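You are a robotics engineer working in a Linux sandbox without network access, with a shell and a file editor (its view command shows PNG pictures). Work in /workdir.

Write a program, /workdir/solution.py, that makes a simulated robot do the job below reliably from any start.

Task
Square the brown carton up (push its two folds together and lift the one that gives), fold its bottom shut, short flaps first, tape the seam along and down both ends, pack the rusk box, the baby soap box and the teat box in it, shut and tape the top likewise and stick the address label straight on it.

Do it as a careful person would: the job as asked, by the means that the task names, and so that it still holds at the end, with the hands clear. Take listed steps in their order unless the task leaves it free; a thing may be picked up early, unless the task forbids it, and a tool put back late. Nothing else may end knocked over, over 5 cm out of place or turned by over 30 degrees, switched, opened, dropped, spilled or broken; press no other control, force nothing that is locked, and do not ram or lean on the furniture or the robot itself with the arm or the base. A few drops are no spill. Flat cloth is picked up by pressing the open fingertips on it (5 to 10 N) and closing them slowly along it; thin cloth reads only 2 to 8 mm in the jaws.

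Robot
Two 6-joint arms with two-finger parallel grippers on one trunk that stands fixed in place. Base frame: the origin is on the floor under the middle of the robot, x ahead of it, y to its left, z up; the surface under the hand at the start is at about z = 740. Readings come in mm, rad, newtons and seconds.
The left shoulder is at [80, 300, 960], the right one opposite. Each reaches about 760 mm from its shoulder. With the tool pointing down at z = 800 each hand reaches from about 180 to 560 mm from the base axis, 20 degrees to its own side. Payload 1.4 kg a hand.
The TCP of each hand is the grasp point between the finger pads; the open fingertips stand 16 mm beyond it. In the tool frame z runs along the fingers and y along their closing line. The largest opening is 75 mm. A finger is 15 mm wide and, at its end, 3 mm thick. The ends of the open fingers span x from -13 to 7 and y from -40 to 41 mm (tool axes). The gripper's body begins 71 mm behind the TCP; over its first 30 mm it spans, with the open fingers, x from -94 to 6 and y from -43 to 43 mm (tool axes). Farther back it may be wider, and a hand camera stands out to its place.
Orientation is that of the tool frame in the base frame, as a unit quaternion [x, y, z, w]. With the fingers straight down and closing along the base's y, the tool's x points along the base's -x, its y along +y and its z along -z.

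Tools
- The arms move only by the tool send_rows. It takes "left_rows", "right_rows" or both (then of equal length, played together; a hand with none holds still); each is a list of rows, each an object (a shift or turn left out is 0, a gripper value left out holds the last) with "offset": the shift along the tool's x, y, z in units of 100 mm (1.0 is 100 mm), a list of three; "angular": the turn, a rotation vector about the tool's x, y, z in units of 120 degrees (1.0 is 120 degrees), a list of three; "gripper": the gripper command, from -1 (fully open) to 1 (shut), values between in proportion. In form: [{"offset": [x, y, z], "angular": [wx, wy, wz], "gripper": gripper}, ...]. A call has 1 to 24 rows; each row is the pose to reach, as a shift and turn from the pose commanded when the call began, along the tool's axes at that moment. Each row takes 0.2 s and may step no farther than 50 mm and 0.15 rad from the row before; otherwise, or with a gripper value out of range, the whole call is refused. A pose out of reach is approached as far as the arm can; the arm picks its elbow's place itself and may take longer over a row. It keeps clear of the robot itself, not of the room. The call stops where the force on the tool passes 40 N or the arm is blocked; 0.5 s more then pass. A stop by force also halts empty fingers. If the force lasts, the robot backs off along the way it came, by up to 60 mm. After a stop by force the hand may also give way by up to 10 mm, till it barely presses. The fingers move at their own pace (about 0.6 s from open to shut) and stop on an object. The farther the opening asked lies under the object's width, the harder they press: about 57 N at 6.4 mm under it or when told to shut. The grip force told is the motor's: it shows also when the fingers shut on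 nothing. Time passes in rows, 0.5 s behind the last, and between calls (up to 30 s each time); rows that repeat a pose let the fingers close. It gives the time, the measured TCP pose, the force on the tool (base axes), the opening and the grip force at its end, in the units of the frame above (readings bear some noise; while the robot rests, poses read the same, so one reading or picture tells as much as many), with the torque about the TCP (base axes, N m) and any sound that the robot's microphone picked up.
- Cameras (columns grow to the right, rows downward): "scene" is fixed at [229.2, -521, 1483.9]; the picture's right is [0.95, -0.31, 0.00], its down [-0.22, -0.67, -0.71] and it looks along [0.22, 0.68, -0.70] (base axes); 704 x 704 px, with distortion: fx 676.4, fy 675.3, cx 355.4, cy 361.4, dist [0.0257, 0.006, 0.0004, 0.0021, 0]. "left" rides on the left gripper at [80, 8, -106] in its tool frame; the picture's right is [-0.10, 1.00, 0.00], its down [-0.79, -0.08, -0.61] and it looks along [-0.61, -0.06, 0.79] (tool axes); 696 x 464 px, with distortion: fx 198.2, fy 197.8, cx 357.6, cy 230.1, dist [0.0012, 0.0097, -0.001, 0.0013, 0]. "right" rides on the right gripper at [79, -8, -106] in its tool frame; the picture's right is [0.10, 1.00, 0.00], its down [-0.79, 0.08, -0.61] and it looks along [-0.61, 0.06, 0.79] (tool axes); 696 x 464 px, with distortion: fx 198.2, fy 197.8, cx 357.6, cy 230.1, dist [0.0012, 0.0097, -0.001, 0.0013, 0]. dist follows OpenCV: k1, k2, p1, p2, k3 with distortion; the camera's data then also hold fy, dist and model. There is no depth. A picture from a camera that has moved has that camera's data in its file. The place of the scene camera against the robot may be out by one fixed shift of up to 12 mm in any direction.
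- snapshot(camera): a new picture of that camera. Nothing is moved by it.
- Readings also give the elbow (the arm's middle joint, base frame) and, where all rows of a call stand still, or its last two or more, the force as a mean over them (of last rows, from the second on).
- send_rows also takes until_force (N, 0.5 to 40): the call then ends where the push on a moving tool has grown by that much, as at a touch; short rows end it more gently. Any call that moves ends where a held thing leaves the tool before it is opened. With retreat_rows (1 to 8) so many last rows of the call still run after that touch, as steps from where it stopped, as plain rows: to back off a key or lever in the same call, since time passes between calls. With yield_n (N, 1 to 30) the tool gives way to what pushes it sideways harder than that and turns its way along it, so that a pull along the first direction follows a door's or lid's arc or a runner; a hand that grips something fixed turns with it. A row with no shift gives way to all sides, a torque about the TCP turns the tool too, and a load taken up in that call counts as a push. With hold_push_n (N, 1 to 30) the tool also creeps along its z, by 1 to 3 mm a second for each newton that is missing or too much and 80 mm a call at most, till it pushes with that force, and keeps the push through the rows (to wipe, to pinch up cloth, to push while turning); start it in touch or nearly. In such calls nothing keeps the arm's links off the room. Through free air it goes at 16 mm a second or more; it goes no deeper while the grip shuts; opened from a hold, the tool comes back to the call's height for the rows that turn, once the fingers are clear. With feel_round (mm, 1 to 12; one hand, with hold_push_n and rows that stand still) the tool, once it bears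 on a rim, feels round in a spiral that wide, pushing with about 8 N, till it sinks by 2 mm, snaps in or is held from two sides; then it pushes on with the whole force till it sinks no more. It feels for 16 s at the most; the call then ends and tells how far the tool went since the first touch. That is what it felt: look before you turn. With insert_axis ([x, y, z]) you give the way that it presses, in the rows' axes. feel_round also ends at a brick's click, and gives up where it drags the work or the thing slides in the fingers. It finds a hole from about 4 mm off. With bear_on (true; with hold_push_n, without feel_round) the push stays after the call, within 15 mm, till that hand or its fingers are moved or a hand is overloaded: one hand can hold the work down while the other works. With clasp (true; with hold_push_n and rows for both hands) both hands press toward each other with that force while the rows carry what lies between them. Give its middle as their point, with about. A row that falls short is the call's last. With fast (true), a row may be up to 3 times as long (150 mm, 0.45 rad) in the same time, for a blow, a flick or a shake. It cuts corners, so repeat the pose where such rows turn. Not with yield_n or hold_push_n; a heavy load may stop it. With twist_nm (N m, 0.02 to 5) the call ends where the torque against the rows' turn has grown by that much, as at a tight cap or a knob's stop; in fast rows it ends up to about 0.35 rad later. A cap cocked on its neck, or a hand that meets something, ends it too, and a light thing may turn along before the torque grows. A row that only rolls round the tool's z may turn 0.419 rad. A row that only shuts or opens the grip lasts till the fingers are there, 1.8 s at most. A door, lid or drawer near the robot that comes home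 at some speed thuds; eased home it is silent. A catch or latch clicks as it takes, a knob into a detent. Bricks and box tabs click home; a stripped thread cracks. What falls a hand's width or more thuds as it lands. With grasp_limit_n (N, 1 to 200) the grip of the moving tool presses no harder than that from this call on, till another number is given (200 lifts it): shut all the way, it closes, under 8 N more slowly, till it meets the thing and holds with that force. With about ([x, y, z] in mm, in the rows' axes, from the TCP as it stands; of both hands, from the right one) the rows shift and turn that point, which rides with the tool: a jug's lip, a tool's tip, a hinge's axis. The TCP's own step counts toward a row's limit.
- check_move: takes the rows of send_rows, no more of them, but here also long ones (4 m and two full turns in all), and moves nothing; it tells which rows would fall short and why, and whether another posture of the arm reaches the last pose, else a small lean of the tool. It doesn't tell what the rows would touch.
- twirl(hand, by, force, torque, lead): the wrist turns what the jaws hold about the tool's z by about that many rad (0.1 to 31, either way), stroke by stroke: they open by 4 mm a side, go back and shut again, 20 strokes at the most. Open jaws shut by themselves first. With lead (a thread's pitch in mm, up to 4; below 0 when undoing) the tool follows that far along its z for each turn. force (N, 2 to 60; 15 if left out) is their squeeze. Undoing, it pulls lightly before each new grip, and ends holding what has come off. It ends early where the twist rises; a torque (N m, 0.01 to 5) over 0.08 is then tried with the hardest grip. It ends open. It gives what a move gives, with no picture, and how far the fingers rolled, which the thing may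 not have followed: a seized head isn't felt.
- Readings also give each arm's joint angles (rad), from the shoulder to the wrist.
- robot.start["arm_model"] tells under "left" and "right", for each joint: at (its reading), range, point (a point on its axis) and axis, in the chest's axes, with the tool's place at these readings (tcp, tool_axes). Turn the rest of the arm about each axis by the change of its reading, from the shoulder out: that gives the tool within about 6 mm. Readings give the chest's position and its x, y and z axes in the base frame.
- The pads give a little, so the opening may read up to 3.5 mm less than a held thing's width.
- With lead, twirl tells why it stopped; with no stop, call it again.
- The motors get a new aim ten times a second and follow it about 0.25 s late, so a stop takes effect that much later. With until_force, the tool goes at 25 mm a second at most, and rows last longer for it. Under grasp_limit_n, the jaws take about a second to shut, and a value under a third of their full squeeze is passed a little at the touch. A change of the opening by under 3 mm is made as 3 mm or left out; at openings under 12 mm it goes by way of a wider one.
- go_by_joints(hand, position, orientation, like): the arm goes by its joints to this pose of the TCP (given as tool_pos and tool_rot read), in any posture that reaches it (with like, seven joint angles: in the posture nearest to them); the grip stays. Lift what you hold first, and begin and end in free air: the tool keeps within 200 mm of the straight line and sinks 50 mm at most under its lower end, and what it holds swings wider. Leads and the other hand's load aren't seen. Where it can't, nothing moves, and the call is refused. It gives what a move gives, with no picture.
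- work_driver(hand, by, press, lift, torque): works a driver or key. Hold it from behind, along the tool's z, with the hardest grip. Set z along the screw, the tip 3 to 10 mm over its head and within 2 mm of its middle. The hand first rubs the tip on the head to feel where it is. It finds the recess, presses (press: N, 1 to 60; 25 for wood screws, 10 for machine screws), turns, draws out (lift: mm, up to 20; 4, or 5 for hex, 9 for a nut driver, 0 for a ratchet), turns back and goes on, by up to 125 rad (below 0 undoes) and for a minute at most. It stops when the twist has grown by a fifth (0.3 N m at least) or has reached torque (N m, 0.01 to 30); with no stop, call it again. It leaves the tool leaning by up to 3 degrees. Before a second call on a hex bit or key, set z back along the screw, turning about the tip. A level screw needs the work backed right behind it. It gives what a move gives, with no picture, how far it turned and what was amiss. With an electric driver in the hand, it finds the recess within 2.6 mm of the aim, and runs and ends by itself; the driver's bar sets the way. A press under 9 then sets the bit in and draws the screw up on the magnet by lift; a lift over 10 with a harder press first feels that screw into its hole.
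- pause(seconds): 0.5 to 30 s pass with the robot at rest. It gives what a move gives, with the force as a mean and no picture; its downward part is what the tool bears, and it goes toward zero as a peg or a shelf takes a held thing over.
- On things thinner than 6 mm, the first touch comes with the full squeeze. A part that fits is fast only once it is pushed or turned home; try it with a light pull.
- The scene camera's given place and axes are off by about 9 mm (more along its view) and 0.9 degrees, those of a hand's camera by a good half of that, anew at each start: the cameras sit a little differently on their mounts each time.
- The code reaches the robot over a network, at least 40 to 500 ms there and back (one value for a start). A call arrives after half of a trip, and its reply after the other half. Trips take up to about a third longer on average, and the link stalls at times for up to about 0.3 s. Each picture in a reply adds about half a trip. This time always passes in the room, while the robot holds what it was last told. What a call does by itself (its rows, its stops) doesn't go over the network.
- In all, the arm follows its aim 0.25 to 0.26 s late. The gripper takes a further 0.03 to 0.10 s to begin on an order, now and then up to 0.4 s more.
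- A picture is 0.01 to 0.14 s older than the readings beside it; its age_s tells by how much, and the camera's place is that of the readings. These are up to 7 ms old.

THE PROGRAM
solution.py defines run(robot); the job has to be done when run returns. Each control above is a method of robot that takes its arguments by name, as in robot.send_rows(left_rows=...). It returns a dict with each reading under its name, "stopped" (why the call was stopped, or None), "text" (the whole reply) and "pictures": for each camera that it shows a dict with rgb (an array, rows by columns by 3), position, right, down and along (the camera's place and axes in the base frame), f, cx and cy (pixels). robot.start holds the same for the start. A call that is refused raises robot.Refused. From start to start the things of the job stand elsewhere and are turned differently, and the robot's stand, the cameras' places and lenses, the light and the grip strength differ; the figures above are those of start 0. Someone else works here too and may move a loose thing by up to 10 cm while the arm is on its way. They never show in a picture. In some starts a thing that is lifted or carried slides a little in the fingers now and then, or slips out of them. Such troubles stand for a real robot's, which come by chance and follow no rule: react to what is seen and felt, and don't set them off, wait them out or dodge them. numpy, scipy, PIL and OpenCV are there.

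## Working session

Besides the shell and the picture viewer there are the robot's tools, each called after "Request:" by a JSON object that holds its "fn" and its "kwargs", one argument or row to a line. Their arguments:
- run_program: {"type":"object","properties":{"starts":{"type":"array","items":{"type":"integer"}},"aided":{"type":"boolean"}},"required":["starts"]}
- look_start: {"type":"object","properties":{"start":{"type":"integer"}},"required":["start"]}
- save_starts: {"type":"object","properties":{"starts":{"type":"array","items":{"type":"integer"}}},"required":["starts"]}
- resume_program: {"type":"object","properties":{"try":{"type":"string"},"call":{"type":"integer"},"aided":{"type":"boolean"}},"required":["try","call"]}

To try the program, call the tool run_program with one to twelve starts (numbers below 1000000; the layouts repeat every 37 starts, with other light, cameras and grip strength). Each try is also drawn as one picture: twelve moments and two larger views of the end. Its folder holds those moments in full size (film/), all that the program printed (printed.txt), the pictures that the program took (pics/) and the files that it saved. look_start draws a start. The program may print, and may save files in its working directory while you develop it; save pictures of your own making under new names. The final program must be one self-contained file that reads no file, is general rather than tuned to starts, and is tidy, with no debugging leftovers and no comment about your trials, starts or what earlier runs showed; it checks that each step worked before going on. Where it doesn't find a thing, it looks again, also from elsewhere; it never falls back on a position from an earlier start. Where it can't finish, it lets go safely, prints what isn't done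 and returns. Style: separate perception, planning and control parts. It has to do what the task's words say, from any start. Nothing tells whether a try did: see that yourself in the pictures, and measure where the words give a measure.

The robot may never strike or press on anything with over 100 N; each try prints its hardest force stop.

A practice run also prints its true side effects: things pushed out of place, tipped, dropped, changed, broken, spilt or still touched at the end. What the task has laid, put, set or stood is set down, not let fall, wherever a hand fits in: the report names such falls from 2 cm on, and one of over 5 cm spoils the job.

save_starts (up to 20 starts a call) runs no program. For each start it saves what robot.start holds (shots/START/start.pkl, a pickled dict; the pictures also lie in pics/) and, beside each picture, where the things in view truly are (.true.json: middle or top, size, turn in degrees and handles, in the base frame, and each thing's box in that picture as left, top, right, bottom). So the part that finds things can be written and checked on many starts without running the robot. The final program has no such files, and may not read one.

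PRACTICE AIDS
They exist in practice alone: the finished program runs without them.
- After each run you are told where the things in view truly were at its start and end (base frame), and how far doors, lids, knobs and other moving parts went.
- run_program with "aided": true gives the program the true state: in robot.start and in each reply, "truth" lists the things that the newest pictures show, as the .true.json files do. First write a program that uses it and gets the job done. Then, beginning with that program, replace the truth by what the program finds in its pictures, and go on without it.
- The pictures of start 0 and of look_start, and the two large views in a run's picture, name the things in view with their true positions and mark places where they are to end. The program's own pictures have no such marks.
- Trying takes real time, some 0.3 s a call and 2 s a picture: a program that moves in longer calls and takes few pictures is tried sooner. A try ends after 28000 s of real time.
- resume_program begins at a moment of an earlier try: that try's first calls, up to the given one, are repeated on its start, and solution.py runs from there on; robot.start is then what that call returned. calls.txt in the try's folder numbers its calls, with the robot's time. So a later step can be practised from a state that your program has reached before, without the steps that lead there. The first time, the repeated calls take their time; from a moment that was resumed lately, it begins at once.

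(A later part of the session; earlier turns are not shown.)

```bash
cd /workdir && cat src/c_* src/d_*
```

```text
# -------------------------------------------- room model and path planning

TABLE = 740.0
HALF_LENGTH, HALF_WIDTH, HALF_HEIGHT, CARD, FLAP = 110.0, 75.0, 50.5, 3.5, 76.0
SIDES = {"near short": -X, "far short": X, "near long": -Y, "far long": Y}
CARTON_PARTS = ("carton", *SIDES)
GOODS = {"rusk box": (125, 55, 40), "teat box": (90, 48, 40), "baby soap box": (85, 55, 32)}
SIZES = {**GOODS, "gun": (307, 125, 58), "label": (114, 76, 0.2), "feeder": (118, 120, 75)}


def block(T, size):
    return T, np.asarray(size, float) / 2


def flap_frame(C, side, deg, end=1):
    """A flap's frame: x along its hinge, y to its free edge, z out of its outer face."""
    n = SIDES[side]
    half, inset = (HALF_LENGTH, CARD) if n[0] else (HALF_WIDTH, 0)
    y, z = end * Z * cosd(deg) - n * sind(deg), n * cosd(deg) + end * Z * sind(deg)
    return C @ pose(n * (half + CARD / 2) + Z * end * (HALF_HEIGHT - inset), frame(z, np.cross(y, z)))


def lying_pose(F, deg):
    """The carton on its front wall, opened by deg; F lies under that wall's middle, with x toward the top."""
    return F @ pose((0, -HALF_WIDTH * cosd(deg), CARD + HALF_WIDTH * sind(deg)), frame(-X, -Y))


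class Carton:
    """The erected carton: x along its length, z out of the end that is being worked on."""

    def __init__(self, T, other_end_open, skew=0.0):
        self.pose = T
        self.skew = skew        # how far the short walls are turned clockwise from square
        self.flaps = dict.fromkeys(SIDES, 0.0)
        self.other_end_open = other_end_open

    def squared_about(self, side):
        """The pose of a square carton that shares this wall."""
        wall, turn = SIDES[side] * (HALF_LENGTH, HALF_WIDTH, 0), rot(Z, -self.skew)
        return self.pose @ (pose(wall, turn) @ pose(-wall) if "short" in side else pose(turn @ wall - wall))

    def nudged(self, change):
        """A copy with changes to its pose (six numbers), its skew and its four flaps."""
        other = Carton(nudged(self.pose, change), self.other_end_open, self.skew + change[6])
        other.flaps = {side: deg + more for (side, deg), more in zip(self.flaps.items(), change[7:])}
        return other

    def panels(self):
        """Each wall and each flap as a thin block."""
        panels = []
        for side, n in SIDES.items():
            C = self.squared_about(side)
            distance, half = (HALF_LENGTH, HALF_WIDTH) if n[0] else (HALF_WIDTH, HALF_LENGTH)
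            panels.append(block(C @ pose(n * (distance + CARD / 2), frame(n, Z)), (2 * HALF_HEIGHT, 2 * half, CARD)))
            for F in flap_frame(C, side, self.flaps[side]), flap_frame(C, side, 0 if self.other_end_open else 90, -1):
                panels.append(block(F @ pose(Y * FLAP / 2), (2 * half - 8 * abs(n[0]), FLAP, CARD)))
        return panels

    def blocks(self):
        below = FLAP if self.other_end_open else CARD
        half = HALF_LENGTH + HALF_WIDTH * abs(sind(self.skew)) + CARD, HALF_WIDTH * cosd(self.skew) + CARD, HALF_HEIGHT
        parts = {"carton": block(self.pose @ pose(-Z * below / 2), 2 * np.array(half) + Z * below)}
        for side, deg in self.flaps.items():
            width = 2 * (HALF_WIDTH if SIDES[side][0] else HALF_LENGTH)
            parts[side] = block(flap_frame(self.squared_about(side), side, deg) @ pose(Y * FLAP / 2), (width, FLAP, CARD))
        return parts


class Room:
    """What stands in the arms' way, as blocks (pose, half size) by name."""

    def __init__(self):
        self.things = {"table": block(pose((500, 0, TABLE - 50)), (2000, 2000, 100)),
                       "stand": block(pose((45, 0, 820)), (246, 866, 80)),
                       "mast": block(pose((-62, 0, 1200)), (80, 80, 700))}
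        self.carton = None

    def place(self, name, T):
        """Notes a thing's pose.  The label tells where its feeder is, and behind that leans the instruction board."""
        self.things[name] = block(T, SIZES[name])
        if name == "label":
            self.place("feeder", T @ pose((26, 0, -38)))
            self.things["board"] = block(T @ pose((192, -256, 57), rot(Y, 28)), (6, 420, 300))

    def lay_out(self, name, F):
        """Notes a thing as it lies before the work, at the frame F on the table."""
        if name == "carton":
            self.carton = Carton(lying_pose(F, 2), True, 88)
        else:
            self.place(name, raised(F, SIZES["feeder"][2] if name == "label" else SIZES[name][2] / 2))

    def take_out(self, name):
        if name == "carton":
            self.carton = None
        for part in ("label", "feeder", "board") if name == "label" else (name,):
            self.things.pop(part, None)

    def blocks(self):
        return {**self.things, **(self.carton.blocks() if self.carton else {})}


class Clearance:
    """Distances of one arm, with what it holds, from each block and from the other arm."""

    def __init__(self, hand, tool_balls, blocks, other_arm):
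        self.hand, self.tool_balls, self.other_arm = hand, tool_balls, other_arm
        self.names = [*blocks, "other arm"]
        frames = np.array([inv(T) for T, _ in blocks.values()], np.float32)
        self.axes = frames[:, :3, :3].reshape(-1, 3).T
        self.origins = frames[:, :3, 3].ravel()
        self.halves = np.array([half for _, half in blocks.values()], np.float32).ravel()

    def __call__(self, q):
        centres, radii = arm_balls(self.hand, q, self.tool_balls)
        flat = centres.reshape(-1, 3)
        beyond = np.abs(flat.astype(np.float32) @ self.axes + self.origins) - self.halves
        a, b, c = beyond[:, 0::3], beyond[:, 1::3], beyond[:, 2::3]
        inside = np.minimum(np.maximum(np.maximum(a, b), c), 0)
        to_blocks = np.sqrt(np.maximum(a, 0) ** 2 + np.maximum(b, 0) ** 2 + np.maximum(c, 0) ** 2) + inside
        to_arm = (cdist(flat, self.other_arm[0][0]) - self.other_arm[1]).min(1) - 10
        return (np.c_[to_blocks, to_arm].reshape(len(centres), len(radii), -1) - radii[:, None]).min(1)


JOINT_WEIGHT = np.array([450, 450, 380, 240, 180, 110.0])       # mm of motion per rad


def stride(hand, A, B):
    return np.linalg.norm((joints(hand, A) - joints(hand, B)) * JOINT_WEIGHT)


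def plan_path(clearance, start, goal, keep=22.0, tries=500):
    """Joint waypoints from start to goal that keep 'keep' mm from everything, less near the ends."""
    ends = np.array([start, goal])
    at_ends = clearance(ends) - 1.5

    def length(a, b):
        return np.linalg.norm((a - b) * JOINT_WEIGHT, axis=-1)

    def free(a, b):
        line = np.linspace(a, b, int(length(a, b) / 18) + 2)
        need = np.minimum(keep, (at_ends[:, None] + 0.12 * length(line, ends[:, None])[..., None]).min(0))
        return all((clearance(line[i::4]) >= need[i::4]).all() for i in range(min(4, len(line))))

    if free(start, goal):
        return [start, goal]
    random = np.random.default_rng(0)
    trees = [[[start]], [[goal]]]
    for i in range(tries):
        grown, met = trees[i % 2], trees[1 - i % 2]
        aim = start + (goal - start) * random.random() + random.normal(size=6) * (60 + i / 2) / JOINT_WEIGHT
        aim = np.clip(aim, JOINT_LOW + 0.12, JOINT_HIGH - 0.08)
        branch = min(grown, key=lambda path: length(path[-1], aim))
        step = branch[-1] + (aim - branch[-1]) * min(1, random.uniform(40, 200) / length(branch[-1], aim))
        if not free(branch[-1], step):
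            continue
        grown.append(branch + [step])
        nearest = min(met, key=lambda path: length(path[-1], step))
        if free(step, nearest[-1]):
            path = grown[-1] + nearest[::-1]
            return shortened(path[::-1] if i % 2 else path, free)
    raise Trouble(f"no free way for the {clearance.hand} arm")


def shortened(path, free):
    kept, i = [path[0]], 0
    while i < len(path) - 1:
        i = next(j for j in range(len(path) - 1, i, -1) if j == i + 1 or free(path[i], path[j]))
        kept.append(path[i])
    return kept
# ----------------------------------------------------------------- control

MOST_WIND_UP = np.array([7, 7, 5, 2.8, 2.8, 1.0]) / JOINT_STIFFNESS


class Arms:
    """Moves both arms by poses in the base frame and keeps their readings."""

    def __init__(self, robot, room):
        self.robot, self.room = robot, room
        self.calibration = {hand: Calibration(hand) for hand in HANDS}
        self.reading, self.read, self.opening, self.heard = {}, {}, {}, []
        self.take(robot.start)
        self.command, self.aim = dict(self.reading), dict(self.read)
        self.bias = {hand: np.zeros(6) for hand in HANDS}
        self.load = {hand: np.zeros((0, 4)) for hand in HANDS}

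    def take(self, reply):
        for hand in HANDS:
            if hand + "_tool_pos" in reply:
                self.reading[hand] = pose(reply[hand + "_tool_pos"], Rotation.from_quat(reply[hand + "_tool_rot"]).as_matrix())
                self.read[hand] = self.calibration[hand].true(self.reading[hand])
                self.opening[hand] = reply[hand + "_width"]
        self.heard += [line for line in reply.get("text", "").split("\n") if line.startswith("heard")]
        return reply

    def recalibrate(self, hand, calibration):
        self.calibration[hand] = calibration
        self.read[hand], self.aim[hand] = calibration.true(self.reading[hand]), calibration.true(self.command[hand])

    def rows(self, hand, path, opening):
        rows = []
        for T in path:
            step = inv(self.command[hand]) @ T
            rows.append({"offset": (step[:3, 3] / 100).tolist(), "angular": (rotvec(step[:3, :3]) / np.radians(120)).tolist()})
            if opening is not None:
                rows[-1]["gripper"] = float(np.clip(1 - opening / 37.5, -1, 1))
        return rows

    def play(self, paths, jaws=None, **options):
        """Sends each hand through its poses, one row each."""
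        commands = {hand: [self.calibration[hand].command(T) for T in path] for hand, path in paths.items()}
        for i in range(0, max(map(len, paths.values())), 24):
            rows = {hand + "_rows": self.rows(hand, path[i:i + 24], (jaws or {}).get(hand)) for hand, path in commands.items()}
            stopped = self.take(self.robot.send_rows(**rows, **options))["stopped"]
            for hand in paths:
                self.command[hand] = self.reading[hand] if stopped else commands[hand][i:i + 24][-1]
                self.aim[hand] = self.read[hand] if stopped else paths[hand][i:i + 24][-1]
            if stopped:
                raise Trouble(stopped)

    def lines(self, goals, step=25, turn=0.12, jaws=None, **options):
        """Straight moves of one hand or both through their lists of poses."""
        goals = {hand: [self.aim[hand]] + (way if isinstance(way, list) else [way]) for hand, way in goals.items()}
        paths = {hand: [] for hand in goals}
        for i in range(1, max(map(len, goals.values()))):
            legs = {hand: (way[min(i, len(way)) - 1], way[min(i, len(way) - 1)]) for hand, way in goals.items()}
            count = 1 + int(max(max(np.divide(gap(*leg), (step, turn))) for leg in legs.values()))
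            for hand, leg in legs.items():
                paths[hand] += [between(*leg, (k + 1) / count) for k in range(count)]
        self.play(paths, jaws, **options)

    def line(self, hand, way, jaws=None, **options):
        self.lines({hand: way}, jaws={hand: jaws}, **options)

    def grip(self, hand, opening, **options):
        self.play({hand: [self.aim[hand]]}, {hand: opening}, **options)

    def clearance(self, hand, opening=0, ignore=()):
        other = OTHER[hand]
        balls = {h: np.vstack([hand_balls(max(self.opening[h], opening * (h == hand))), self.load[h]]) for h in HANDS}
        blocks = {name: b for name, b in self.room.blocks().items() if name not in ignore}
        return Clearance(hand, balls[hand], blocks, arm_balls(other, joints(other, self.read[other]), balls[other]))

    def margin(self, hand, poses, opening=0, ignore=()):
        """The least room (mm) that these poses leave to things and to the joints' limits."""
        room = self.clearance(hand, opening, ignore)([joints(hand, T) for T in poses]).min()
        return min(room, 120 * min(leeway(hand, T) for T in poses))

    def travel(self, hand, T, jaws=None, step=40, turn=0.14):
        """Takes a hand to a pose through free air, round whatever is in the way."""
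        if leeway(hand, T) < 0:
            raise Trouble(f"out of the {hand} arm's reach")
        if max(np.divide(gap(self.aim[hand], T), (1, 0.01))) < 1:
            return
        way = plan_path(self.clearance(hand, jaws or 0), joints(hand, self.aim[hand]), joints(hand, T))
        path = []
        for a, b in zip(way, way[1:]):
            probe = tool_pose(hand, np.linspace(a, b, 11))
            count = 1 + int(10 * max(max(np.divide(gap(A, B), (step, turn))) for A, B in zip(probe, probe[1:])))
            path += [*tool_pose(hand, np.linspace(a, b, count + 1)), tool_pose(hand, b)][1:]
        self.bias[hand] = np.zeros(6)
        self.play({hand: path[:-1]}, {hand: jaws})

    def leaning(self, hand, T, loads=()):
        """The aim that puts the soft arm at T while it exerts the loads."""
        q = joints(hand, T)
        if leeway(hand, T) < 0:
            raise Trouble(f"out of the {hand} arm's reach")
        return tool_pose(hand, q + np.clip(wind_up(hand, q, loads) + self.bias[hand], -MOST_WIND_UP, MOST_WIND_UP))

    def servo(self, hand, T, loads=(), along=None, within=4.0, tries=2, step=6, turn=0.06):
        """Moves to T under the expected loads and makes up for what the joints give way; tells the miss."""
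        for _ in range(tries):
            self.lines({hand: self.leaning(hand, T, loads), **(along or {})}, step, turn)
            error = joints(hand, T) - joints(hand, self.read[hand])
            self.bias[hand] = np.clip(self.bias[hand] + 0.7 * error, -MOST_WIND_UP, MOST_WIND_UP)
            miss = np.linalg.norm(tip_of(T) - tip_of(self.read[hand]))
            if miss < within:
                break
        return miss

    def settle(self, hand, T):
        """Moves to T in free air and makes up for the height that the joints' friction leaves it off."""
        self.line(hand, T, step=5)
        for _ in range(3):
            miss = T[2, 3] - self.read[hand][2, 3]
            if abs(miss) > 0.7:
                self.line(hand, raised(self.aim[hand], miss))

    def feel_down(self, hand, T):
        """Presses lightly on what is thought to lie under the tool at T; tells how much higher it is."""
        for depth in (5, 10, 15):
            self.line(hand, raised(T, -depth), step=5)
            found = tip_of(self.read[hand])[2] - tip_of(T)[2]
            if found + depth > 3.5:
                break
        return found

    def push(self, hand):
        """The force that the fingertips exert, reckoned from how far the joints trail their aims."""
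        q = joints(hand, self.read[hand])
        weight = 1 / np.array([1, 1, 1, 0.15, 0.15, 0.15])
        torque = (joints(hand, self.aim[hand]) - q) * JOINT_STIFFNESS
        return np.linalg.lstsq(jacobian(hand, q, tip_of(self.read[hand])) * weight[:, None], torque * weight, rcond=None)[0]

    def picture(self, camera):
        return self.take(self.robot.snapshot(camera=camera))["pictures"][camera]
```

```bash
cd /workdir && cat src/e_*
```

```text
# -------------------------------------------------------------- perception

class View:
    """A hand camera's picture, with the balls that cover the robot as it then stood."""

    def __init__(self, picture, hand, reading, balls):
        self.rgb, self.hand, self.reading, self.balls = picture["rgb"], hand, reading, balls
        self.tone = cv2.GaussianBlur(np.log(self.rgb.astype(np.float32) + 20), (0, 0), 0.7)
        self.given = self.camera = pose(picture["position"], frame(picture["along"], picture["right"]))
        self.focal, self.middle = (picture["f"], picture.get("fy", picture["f"])), (picture["cx"], picture["cy"])
        self.distortion = picture.get("dist", np.zeros(5))

    def nudged(self, change):
        other = copy.copy(self)
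        other.camera = nudged(self.camera, change)
        return other

    def pixels(self, points):
        x, y, depth = np.moveaxis(app(inv(self.camera), points), -1, 0)
        x, y = np.clip([x, y] / np.maximum(depth, 0.001), -3, 3)
        k1, k2, p1, p2, k3 = self.distortion
        r = x * x + y * y
        radial = 1 + r * (k1 + r * (k2 + r * k3))
        bent = [x * radial + 2 * p1 * x * y + p2 * (r + 2 * x * x), y * radial + p1 * (r + 2 * y * y) + 2 * p2 * x * y]
        return np.stack(bent, -1) * self.focal + self.middle

    def shows(self, points, blocks):
        """Which points are in the picture and behind neither the robot nor these blocks."""
        pixels = self.pixels(points)
        seen = ((pixels > 6) & (pixels < np.subtract(self.rgb.shape[1::-1], 7))).all(1)
        seen[seen] = in_sight(self.camera[:3, 3], points[seen], blocks, self.balls)
        return seen

    def sample(self, image, pixels):
        return cv2.remap(image, pixels.astype(np.float32), None, cv2.INTER_LINEAR, borderMode=cv2.BORDER_REPLICATE)

    def edge_profiles(self, ends, reach):
        """For pieces of line (pixels): their normals, and how clear an edge runs along each at each sideways offset."""
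        normals = unit(ends[:, 1] - ends[:, 0]) @ [[0, 1], [-1, 0]]
        spots = np.linspace(ends[:, 0], ends[:, 1], 15, axis=1)[:, 1::2]
        pixels = spots[:, :, None] + normals[:, None, None] * np.arange(-reach - 1, reach + 1.1, 0.5)[:, None]
        tones = self.sample(self.tone, pixels.reshape(len(ends), -1, 2)).reshape(*pixels.shape[:3], 3).mean(1)
        steps = tones[:, 4:] - tones[:, :-4]
        steps = np.hypot(steps.mean(-1), 2 * steps.std(-1))
        peaks = steps >= cv2.dilate(steps, np.ones((1, 5)))
        return normals, peaks * steps ** 2 / (steps ** 2 + (0.02 + cv2.blur(steps, (25, 1))) ** 2)


def in_sight(eye, points, blocks, balls):
    centres, radii = balls[0][0] - eye, balls[1]
    along = unit(points - eye) @ centres.T
    nearest = np.clip(along, 0, np.linalg.norm(points - eye, axis=1)[:, None])
    seen = ((centres ** 2).sum(1) + nearest * (nearest - 2 * along) > radii ** 2).all(1)
    for T, half in blocks:
        start, rays = app(inv(T), eye), (points - eye) @ T[:3, :3] + 1e-9
        inner = np.maximum(half - 0.6, 0) * np.sign(rays)
        seen &= np.maximum(((-inner - start) / rays).max(1), 0) >= np.minimum(((inner - start) / rays).min(1), 1)
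    return seen


def edges_of(blocks):
    """The blocks' edges as pairs of ends, but for the very short ones."""
    corners = np.array([(x, y, z) for x in (-1, 1) for y in (-1, 1) for z in (-1, 1)])
    edges = np.array([(a, b) for a in corners for b in corners if (a <= b).all() and (b - a).sum() == 2])
    return np.concatenate([app(T, edges[(edges[:, 1] - edges[:, 0]) @ half > 5] * half) for T, half in blocks])


def pieces_of(lines, counts):
    """Cuts lines into so many pieces each."""
    index = np.arange(counts.sum()) - np.repeat(counts.cumsum() - counts, counts)
    parts = (index[:, None] + (0, 1)) / np.repeat(counts, counts)[:, None]
    a, b = np.repeat(lines, counts, axis=0).transpose(1, 0, 2)
    return a[:, None] + (b - a)[:, None] * parts[..., None]


def fit_round(view, shape, screens, root, state, scatter):
    """One search for the state that lays a shape's lines on the picture's edges.

    root @ state gives the shape's numbers and, last, the camera's six; a priori the state is standard normal.
    The search starts from states strewn by 'scatter'.  It tells the best, its information matrix and its quality.
    """
    def projected(s):
        return view.nudged(root[-6:] @ s).pixels(pieces_of(shape(root[:-6] @ s)[0], counts))

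    lines, blocks = shape(root[:-6] @ state)
    counts = 1 + (np.linalg.norm(lines[:, 1] - lines[:, 0], axis=1) / 16).astype(int)
    ends = projected(state)
    lengths = np.linalg.norm(ends[:, 1] - ends[:, 0], axis=1)
    used = view.nudged(root[-6:] @ state).shows(pieces_of(lines, counts).mean(1), blocks + screens) & (lengths > 1)
    if used.sum() < 8:
        return state, np.eye(len(state)), 0.0
    shifts = np.stack([(projected(state + step) - ends)[used].mean(1) * 100 for step in np.eye(len(state)) / 100], -1)
    reach = int(8 + min(2.5 * scatter * np.median(np.linalg.norm(shifts, axis=-1)), 50))
    normals, edges = view.edge_profiles(ends[used], reach)
    slopes, worth = (shifts * normals[..., None]).sum(1), np.minimum(lengths[used] / 8, 1)
    rows, grid = np.arange(len(edges)), np.arange(-reach, reach + 0.1, 0.5)
    moves = np.random.default_rng(0).normal(size=(6 * reach - 47, len(state))) * scatter
    moves[0] = 0
    for width in np.geomspace(1 + reach / 10, 1, 10):
        kernel = np.exp(-((grid[:, None] - grid) / width) ** 2 / 2)
        mass = edges @ kernel + 1e-9
        at = np.clip(np.rint(2 * (moves @ slopes.T + reach)), 0, len(grid) - 1).astype(int)
        weights = (mass / (mass + 0.3))[rows, at] * worth / width ** 2 / 2
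        information = (slopes.T * weights[:, None]) @ slopes + np.eye(len(state))
        pulls = (weights * (edges * grid @ kernel / mass)[rows, at]) @ slopes - state
        moves = np.linalg.solve(information, pulls[..., None])[..., 0]
    beyond_chance = mass - cv2.blur(mass, (25, 1))
    support = beyond_chance[rows, at] @ worth - ((state + moves) ** 2).sum(1) / 6
    best = support.argmax()
    return state + moves[best], information[best], support[best] / (worth.sum() + 2)


def fit(view, shape, screens, doubt):
    """The numbers that lay a shape (a function of them, giving lines and blocks) on the picture, their covariance and quality."""
    values, vectors = np.linalg.eigh(doubt)
    root = (vectors * np.sqrt(np.abs(values)))[:, values > 1e-6]
    state = np.zeros(root.shape[1])
    for scatter in (1, 0.3, 0, 0):
        state, information, quality = fit_round(view, shape, screens, root, state, scatter)
    return root @ state, root @ np.linalg.solve(information, root.T), quality


def grain(image):
    """How clear an edge there is at each pixel, split by its direction into two signed parts."""
    dy, dx = np.gradient(np.atleast_3d(image), axis=(0, 1))
    power = (dx * dx + dy * dy).sum(-1)
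    scale = power + cv2.blur(power, (11, 11)) + 0.0003
    return [cv2.GaussianBlur(part.sum(-1) / scale, (0, 0), 1) for part in (dx * dx - dy * dy, 2 * dx * dy)]


def likely_places(view, top, outline, tint, screens, span, turns, cell=3.0):
    """Shifts and turns of a level outline, last known at the pose top, that lay it on edges and on its own colour."""
    rim = int(np.linalg.norm(np.vstack(outline), axis=1).max() / cell) + 10
    ticks = np.arange(-span - rim * cell, span + rim * cell, cell)
    shifts = np.stack(np.meshgrid(ticks, ticks, 0.0), -1)[:, :, 0]
    ground = top[:3, 3] + shifts
    seen = view.shows(ground.reshape(-1, 3), screens).reshape(ground.shape[:2])
    if not seen.any():
        return []
    pixels = view.pixels(ground)
    layers = [part * seen for part in grain(view.sample(view.tone, pixels))]
    if tint:
        hue, saturation, value = cv2.split(cv2.cvtColor(view.sample(np.exp(view.tone) - 19, pixels), cv2.COLOR_RGB2HSV))
        (mid_hue, hue_range), (pale, strong), dim = tint
        layers.append(seen & (abs(wrap(hue - mid_hue)) < hue_range) & (pale <= saturation) & (saturation < strong)
                      & (value > dim * np.percentile(view.rgb.max(-1), 70)))
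    scores = []
    for turn in turns:
        mask = np.zeros((2 * rim + 1,) * 2, np.float32)
        for polygon in outline:
            cv2.fillPoly(mask, [np.rint(16 * (rim + (polygon @ (rot(Z, turn) @ top[:3, :3]).T)[:, :2] / cell)).astype(np.int32)], 1, shift=4)
        mask = cv2.GaussianBlur(mask, (0, 0), 0.8)
        found = [cv2.filter2D(layer.astype(np.float32), -1, pattern)[rim:-rim, rim:-rim]
                 for layer, pattern in zip(layers, [*grain(mask), mask - cv2.GaussianBlur(mask, (0, 0), 6)])]
        scores.append(np.maximum(found[0] + found[1], 0) * (found[2] if tint else 1))
    scores = np.array(scores)
    peaks = np.argwhere((scores == maximum_filter(scores, (3, 9, 9))) & (scores > 0.4 * scores.max()) & (scores > 0))
    return [np.r_[shifts[rim + row, rim + column], 0, 0, turns[i]] for i, row, column in sorted(peaks, key=lambda at: -scores[tuple(at)])[:5]]


def rectangle(middle, length, width):
    return np.array([(-1, -1, 0), (1, -1, 0), (1, 1, 0), (-1, 1, 0)]) * (length / 2, width / 2, 0) + middle


def circle(middle, radius):
    return np.array([toward(deg) for deg in range(0, 360, 15)]) * radius + middle


GUN_BLUE = [rectangle((-87, -17, 12), 134, 30), circle((38, 11, 24), 38)]
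GUN_LINES = np.concatenate([np.stack([ring, np.roll(ring, 1, 0)], 1) for ring in GUN_BLUE + [circle((38, 11, 24), 52)]])
TINTS = {"label": ((0, 181), (0, 0.3), 0.8),            # hue and its range, saturation from and to, least brightness
         "rusk box": ((30, 12), (0.63, 1), 0.9),
         "baby soap box": ((350, 22), (0.15, 0.5), 0.9),
         "teat box": ((176, 25), (0.22, 1), 0.3),
         "gun": ((216, 16), (0.3, 1), 0.3)}
CAMERA_PLACE, LINE_OF_SIGHT = (80, 0, -106), rot(Y, -10) @ Z
CAMERA_NOISE = np.array([1.6, 1.6, 1.6, 0.3, 0.3, 0.3])
GOOD_FIT = 0.17
# How far a thing may lie from where it is sought: shift and turn, then a carton's skew and flaps.
LOOSE = (9, 9, 0, 0, 0, 4)
LYING = (9, 9, 2, 0, 0, 4, 7, 1, 1, 0, 1)
OPEN = (*LOOSE, 5, 3, 3, 3, 3)
AJAR = (5, 5, 0, 0, 0, 2.5, 2, 8, 8, 8, 8)
SHUT = (*LOOSE, 1.5)


class Eyes:
    """Finds things with the hand cameras.  One Kalman filter holds the doubt about them and about both arms."""

    def __init__(self, arms):
        self.arms, self.room = arms, arms.room
        sizes = {LEFT: 15, RIGHT: 15, "carton": 11, **dict.fromkeys(TINTS, 6)}
        self.slots = dict(zip(sizes, np.split(np.arange(sum(sizes.values())), np.cumsum([*sizes.values()]))))
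        self.doubt = np.zeros((sum(sizes.values()),) * 2)
        for hand in HANDS:
            self.distrust(hand, Calibration.SPREAD)

    def distrust(self, name, spread):
        slot = self.slots[name]
        self.doubt[slot], self.doubt[:, slot] = 0, 0
        self.doubt[slot[:len(spread)], slot[:len(spread)]] = np.square(spread)

    def view(self, hand):
        arms = self.arms
        picture, parts = arms.picture(hand), []
        for h in HANDS:
            balls = hand_balls(arms.opening[h])
            balls[:, 3] = np.maximum(balls[:, 3], 5 - 0.11 * balls[:, 2])
            parts.append(arm_balls(h, joints(h, arms.read[h]), balls[balls[:, 0] < 8] if h == hand else balls))
        return View(picture, hand, arms.reading[hand], [np.hstack(part) for part in zip(*parts)])

    def shape(self, name, change):
        if name == "carton":
            blocks = self.room.carton.nudged(change).panels()
        else:
            T, half = self.room.things[name]
            blocks = [(nudged(T, change), half)]
        return (app(blocks[0][0], GUN_LINES), []) if name == "gun" else (edges_of(blocks), blocks)

    def screens(self, name):
        own = CARTON_PARTS if name == "carton" else (name,)
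        return [b for other, b in self.room.blocks().items() if other not in (*own, "table", "board")]

    def places(self, view, name, span, turn):
        """Changes that take a thing to where the picture seems to show it."""
        if name == "gun":
            top, outline = raised(self.room.things[name][0], 18), GUN_BLUE
        else:
            corners = self.shape(name, np.zeros(11))[0].reshape(-1, 3)
            corners = corners[corners[:, 2] > corners[:, 2].max() - 12]
            middle, size, yaw = cv2.minAreaRect(corners[:, :2].astype(np.float32))
            top, outline = pose((*middle, np.percentile(corners[:, 2], 75)), rot(Z, yaw)), [rectangle(0, *size)]
        return likely_places(view, top, outline, TINTS.get(name), self.screens(name), span,
                             np.arange(-turn, turn + 1, 5 if name == "carton" else 10))

    def sight(self, view, name, span=0, turn=0):
        """Fits a thing to a picture, searching so far round its last place, and learns from the fit; tells if it was seen."""
        calibration, slot = self.arms.calibration[view.hand], self.slots[name]
        view.camera = calibration.camera(view.reading, view.given)
        effect = np.zeros((len(slot) + 6, len(self.doubt)))
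        effect[:-6, slot] = np.eye(len(slot))
        effect[-6:, self.slots[view.hand]] = np.transpose([
            10 * change_from(view.camera, calibration.nudged(step).camera(view.reading, view.given)) for step in np.eye(15) / 10])
        prior = effect @ self.doubt @ effect.T + np.diag(np.r_[np.zeros(len(slot)), CAMERA_NOISE ** 2])
        leaps = [np.pad(leap, (0, len(slot) - 6)) for leap in [np.zeros(6)] + (self.places(view, name, span, turn) if span else [])]
        fits = [(*fit(view, lambda change: self.shape(name, leap + change), self.screens(name), prior), leap) for leap in leaps]
        change, posterior, quality, leap = max(fits, key=lambda found: found[2], default=(None, None, 0, None))
        sight_note(self, view, name, fits)
        if quality < GOOD_FIT:
            return False
        gain = self.doubt @ effect.T @ np.linalg.pinv(prior, 1e-9, hermitian=True)
        self.doubt -= gain @ (prior - posterior) @ gain.T
        changes = gain @ change
        changes[slot] += leap
        self.adopt(changes)
        return True

    def adopt(self, changes):
        for name, slot in self.slots.items():
            if name in HANDS:
                self.arms.recalibrate(name, self.arms.calibration[name].nudged(changes[slot]))
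            elif name == "carton" and self.room.carton:
                vars(self.room.carton).update(vars(self.room.carton.nudged(changes[slot])))
            elif name in self.room.things:
                self.room.place(name, nudged(self.pose_of(name), changes[slot]))

    def viewpoints(self, hand, target, name=None, distance=340):
        """Free and reachable poses from which the hand's camera has the target in plain view, the nearest first."""
        arms = self.arms
        turns = [aimed(tilt, yaw, roll) for tilt in (8, 22, 36, 50) for yaw in range(-150, 181, 30) for roll in range(-80, 81, 40)]
        poses = [put(target - distance * R @ LINE_OF_SIGHT, R, CAMERA_PLACE) for R in turns]
        poses = [T for T in poses if leeway(hand, T) > 0.17]
        clearance, screens = arms.clearance(hand), self.screens(name)
        points = np.vstack([target, rectangle(target, 120, 120)]) + 20 * Z
        poses = [T for T in poses if clearance(joints(hand, T)).min() > 22
                 and in_sight(app(T, CAMERA_PLACE), points, screens, clearance.other_arm).sum() > 3]
        return sorted(poses, key=lambda T: stride(hand, T, arms.aim[hand]))

    def views(self, hand, target, name, count, here=False, distance=340):
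        """Pictures of the target: the first from near by, each further one from as different a posture as there is."""
        used = []
        for _ in range(count):
            if used or not here:
                poses = self.viewpoints(hand, target, name, distance) or self.viewpoints(hand, target, name, distance + 70)
                if not poses:
                    return
                self.arms.travel(hand, max(poses, key=lambda T: min([stride(hand, T, U) for U in used[here:]], default=0)),
                                 jaws=None if len(self.arms.load[hand]) else 0)
            used.append(self.arms.aim[hand])
            yield self.view(hand)

    def pose_of(self, name):
        return self.room.carton.pose if name == "carton" else self.room.things[name][0]

    def find(self, name, hand, spread=LOOSE, here=False):
        """Looks for a thing round its last place, if need be from several sides; tells its pose."""
        for view in self.views(hand, self.pose_of(name)[:3, 3], name, 4, here):
            self.distrust(name, spread)
            seen = self.sight(view, name, 130, 90 if name in GOODS else 30)
            self.distrust(name, ())
            if seen:
                return self.pose_of(name)
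        raise Trouble(f"the {name} is not to be seen")

    def discover(self, view, name, near):
        """Searches a picture for a thing whose place is not yet known."""
        self.room.lay_out(name, pose(near))
        self.distrust(name, LOOSE)
        if self.sight(view, name, 400, 90 if name in GOODS else 60):
            return True
        self.room.take_out(name)
        return False

    def survey(self):
        """Finds all things, and calibrates each arm by looking at them from several postures."""
        found = []
        for hand, wanted in ((LEFT, ("label", *GOODS, "carton")), (RIGHT, ("gun",))):
            self.arms.travel(OTHER[hand], PARKED[OTHER[hand]], jaws=0)
            for out, aside in ((480, 170), (420, 340), (480, 0), (220, 520)):
                near = np.array([out, aside * SIDE[hand] - 130 * (hand == RIGHT), TABLE])
                for view in self.views(hand, near, None, not set(wanted) <= set(found), distance=380):
                    for name in found[::-1]:
                        self.sight(view, name)
                    found += [name for name in wanted if name not in found and self.discover(view, name, near)]
            if not set(wanted) <= set(found):
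                raise Trouble("not found: " + ", ".join(set(wanted) - set(found)))
            for view in self.views(hand, self.pose_of("carton")[:3, 3] + 60 * Y, "carton", 5):
                for name in found[::-1]:
                    self.sight(view, name)
        for name in found:
            self.distrust(name, ())
```

```bash
cd /workdir && cat src/f_*
```

```text
# ------------------------------------------- planning: where the hands go

PARKED = {LEFT: pose((330, 330, 960), down(0)), RIGHT: pose((380, -380, 930), down(0))}
WORK_SPOTS = {True: ((435.0, -45.0), 138.0), False: ((465.0, -72.0), 138.0)}
TOP = HALF_HEIGHT + CARD / 2
END = HALF_LENGTH + CARD


def carton_pose(place, yaw, on_flaps):
    """The carton's frame when its near short wall faces yaw; it stands on open flaps or a shut end."""
    return pose((*place, TABLE + (HALF_HEIGHT + FLAP if on_flaps else TOP)), rot(Z, yaw - 180))


def footing(carton):
    """The frame on the table under the lying carton's front wall."""
    return carton.pose @ inv(lying_pose(np.eye(4), 90 - carton.skew))


def fold_stop(F, off, height, lean=28):
    """The left fingertips on the table, beside the fold that stays down."""
    return F @ put((-32, HALF_LENGTH + 6 + off, height), rot(X, -lean) @ down(), (0, 3, 16))


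def fold_lift(F, deg, off=0, height=0):
    """The right fingertips' edge in the crease of the fold that gives."""
    point = (-32, -off - HALF_LENGTH - 2 * HALF_WIDTH * cosd(deg), CARD + 2 * HALF_WIDTH * sind(deg) + height)
    return F @ put(point, rot(X, 25) @ down(), (0, 3, 16))


def fold_load(F, deg):
    across = np.interp(deg, (10, 30, 50, 70, 90, 110, 135), (14, 11, 8, 7.5, 4, 0, -2))
    return F[:3, :3] @ (0, across, np.interp(deg, (10, 30, 50, 70, 85, 100, 135), (1, 0, -3, -8, -17, -12, -7)))


def facing(C):
    return heading(-C[:3, 0]) % 360


def flap_pinch(C, side, deg, slant, along, out, turn):
    """Jaws round a flap, the fingers in its plane and slanted toward its x."""
    z = X * sind(slant) - Y * cosd(slant)
    return flap_frame(C, side, deg) @ put((along, out, 0), frame(z, turn * np.cross(Z, z)))


def roof_pinch(C):
    """The left jaws on the flap that is uppermost while the carton lies."""
    return flap_pinch(C, "far long", 0, -30, 0, 50, 1)


def tipped(C, deg):
    """The lying carton, tipped about the far edge that it rests on."""
    edge = np.array([0, -HALF_WIDTH - CARD, -HALF_HEIGHT - FLAP])
    return C @ pose(edge, rot(X, -deg)) @ pose(-edge)


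def aloft(C, height):
    """The open carton with its lowest corner at this height over the table."""
    return raised(C, TABLE + height + abs(C[2, :3]) @ (END, HALF_WIDTH + CARD, HALF_HEIGHT + FLAP) - C[2, 3])


def near_short_pinch(C, deg):
    return flap_pinch(C, "near short", deg, -20, 0, 52, 1)


def far_short_pinch(C, deg):
    return flap_pinch(C, "far short", deg, 28, -10, 52, -1)


def long_pinch(C, side, deg):
    """The left jaws on a long flap's near end, the fingers nearly along its hinge."""
    way = SIDES[side][1]
    slant = np.interp(C[2, 3] - TABLE, (TOP, HALF_HEIGHT + FLAP), (57 + 5 * way, 64))
    return flap_pinch(C, side, deg, -slant * way, 93 * way, 60, way)


def flap_push(C, side, deg, lean, along):
    """Shut fingers on a flap: their slanted back on its free edge at first, then their tips on its face."""
    n = C[:3, :3] @ SIDES[side]
    R = frame(n * sind(lean) - Z * cosd(lean), n)
    F = flap_frame(C, side, deg)
    if deg < 45 + lean:
        return put(app(F, (along, FLAP, CARD / 2)), R, (-21, 0, 3))
    return put(app(F, (along, PUSH_RADIUS, CARD / 2)), R, (np.interp(deg - lean, (80, 130), (-8, 6)), 0, 16))


PUSH_RADIUS, FORK, SPRUNG = 60.0, 36.0, 40.0


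def near_short_push(C, deg):
    return flap_push(C, "near short", deg, np.interp(deg, (135, 165), (-26, -15)), 0)


def fork_push(C, side, deg, R, along):
    """Open jaws astride a flap, the outer finger's pad on its face."""
    outer = np.sign(R[:, 1] @ C[:3, :3] @ SIDES[side])
    return put(app(flap_frame(C, side, deg), (along, PUSH_RADIUS - 4, CARD / 2)), R, (0, outer * FORK / 2, 16))


def near_short_fork(C, deg):
    return fork_push(C, "near short", deg, near_short_pinch(C, np.interp(deg, (0, 60), (-10, -25)))[:3, :3], 0)


def far_short_fork(C, deg):
    return fork_push(C, "far short", deg, far_short_pinch(C, np.interp(deg, (10, 60), (10, 0)))[:3, :3], -10)


def flap_load(C, side, deg, T):
    """What the fingers exert to hold a flap at deg against its crease."""
    moment = (230 if "short" in side else 340) * np.interp(deg, (-10, 20, 90, 160), (0, 0.85, 1, 1.2))
    return [(-flap_frame(C, side, max(deg, 30))[:3, 2] * moment / PUSH_RADIUS, tip_of(T))]


def far_long_press(C, deg, height=0):
    """The right fingertips on the far long flap, clear of the near one's swing."""
    return put(app(flap_frame(C, "far long", deg), (-65, 44, CARD / 2)) + Z * height, aimed(20 + height / 4, facing(C) - 150, 45))


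def seam_hold(C, deg=90):
    """The left fingertips on both long flaps, near the end where the tape will finish; with the jaws' opening."""
    _, across, height = app(flap_frame(np.eye(4), "far long", deg), (0, 56, CARD / 2))
    return put(app(C, (-60, 0, height)), aimed(35, facing(C) - 180), (7, 0, 16)), min(2 * across, 75)


def side_hold(C, height=0):
    """Shut fingertips on the far long flap, out of the tape gun's way."""
    return put(app(C, (-80, 60, TOP + height)), aimed(55, -90, -45))


PACK_SPOT, PACK_HEADING = (360.0, -42.0), 185.0


def wall_touch(point, normal, lean, slant):
    """Shut fingertips on an upright wall, slanted only about the tool's x so that their pads bear.

    The hand comes from above, leaning away from the robot by 'lean'.
    """
    away = np.cross(normal, Z) * np.sign(normal[1])
    up = Z * cosd(lean) + away * sind(lean)
    return put(point + 2 * normal, frame(-normal * cosd(slant) - up * sind(slant), Z * sind(lean) - away * cosd(lean)))


def tumbled(place, yaw, height, deg):
    """The upside-down carton, its middle at this height over the table, rolled away from the robot by deg."""
    return pose((*place, TABLE + height), rot(Z, yaw - 180) @ rot(Y, deg))


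FLOOR = 2 * CARD + 0.5 - TOP
BERTHS = {"rusk box": (-35, 0, -14), "teat box": (37, 0, 14), "baby soap box": (-8, 40, 0)}     # y, height, tilt


def box_grip(size):
    """The hand on a box, behind its middle, so that the box comes to lie clear of the near flap's swing."""
    return pose((-16, 0, size[2] / 2 - 3), down(0))


# The tape gun's frame: x toward its nose, z along the roller.
GUN_WEIGHT, GUN_CENTRE = 3.8, np.array([30.0, 0, 0])
ROLLER, ROLLER_RADIUS, TAPE_RUN = np.array([141.5, -50.5, 0]), 12.0, 180
GUN_CARRY_GRIP = pose((-72, -17, -7), down(0))
GUN_WORK_GRIP = pose((-34, -17, -7), down(180))
GUN_REST = pose((400, -440, TABLE + 29), rot(Z, -95))


def gun_balls(grip):
    balls = [(x, -17, 0, 17) for x in np.linspace(-137, -20, 6)] + [(*ROLLER[:2], z, 12) for z in (-14, 0, 14)]
    for z in (-27, 27):
        balls += [(*(np.array([38, 11, z]) + 52 * toward(deg)), 0) for deg in range(0, 360, 30)]
        balls += [(38, 11, z, 0), (130, -25, z, 0), (90, -40, z, 0)]
    balls = np.array(balls + [(-40, -25, -27, 0), (-40, 15, -27, 0)], float)
    return np.c_[app(inv(grip), balls[:, :3]), balls[:, 3]]


def gun_at(C, roller, nose):
    """The gun with its roller's middle at this point of the carton; nose is its angle from straight down."""
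    R = frame(-C[:3, 1], -Z * cosd(nose) - C[:3, 0] * sind(nose))
    return put(app(C, roller), R, ROLLER)


def seam_path(s):
    """The roller's middle (x, z), the surface's normal and the way ahead, s mm from the middle of the seam."""
    side, beyond = (-1 if s > 0 else 1), max(abs(s) - END, 0)
    turn = min(np.degrees(beyond / ROLLER_RADIUS), 90)
    normal = np.array([side * sind(turn), 0, cosd(turn)])
    edge = np.array([side * min(abs(s), END), 0, TOP - max(beyond - ROLLER_RADIUS * np.pi / 2, 0)])
    return edge + ROLLER_RADIUS * normal, normal, np.cross(normal, Y)


def seam_nose(s):
    return np.interp(s, (-130, -95, -40, 40, 105, 125), (20, 8, 10, -20, -55, -60))


def seam_pressure(s):
    """Lighter round the edges, where the soft arm would jump."""
    return np.interp(abs(s), (95, 112, 132, 145), (7, 3, 3, 5.5))
```

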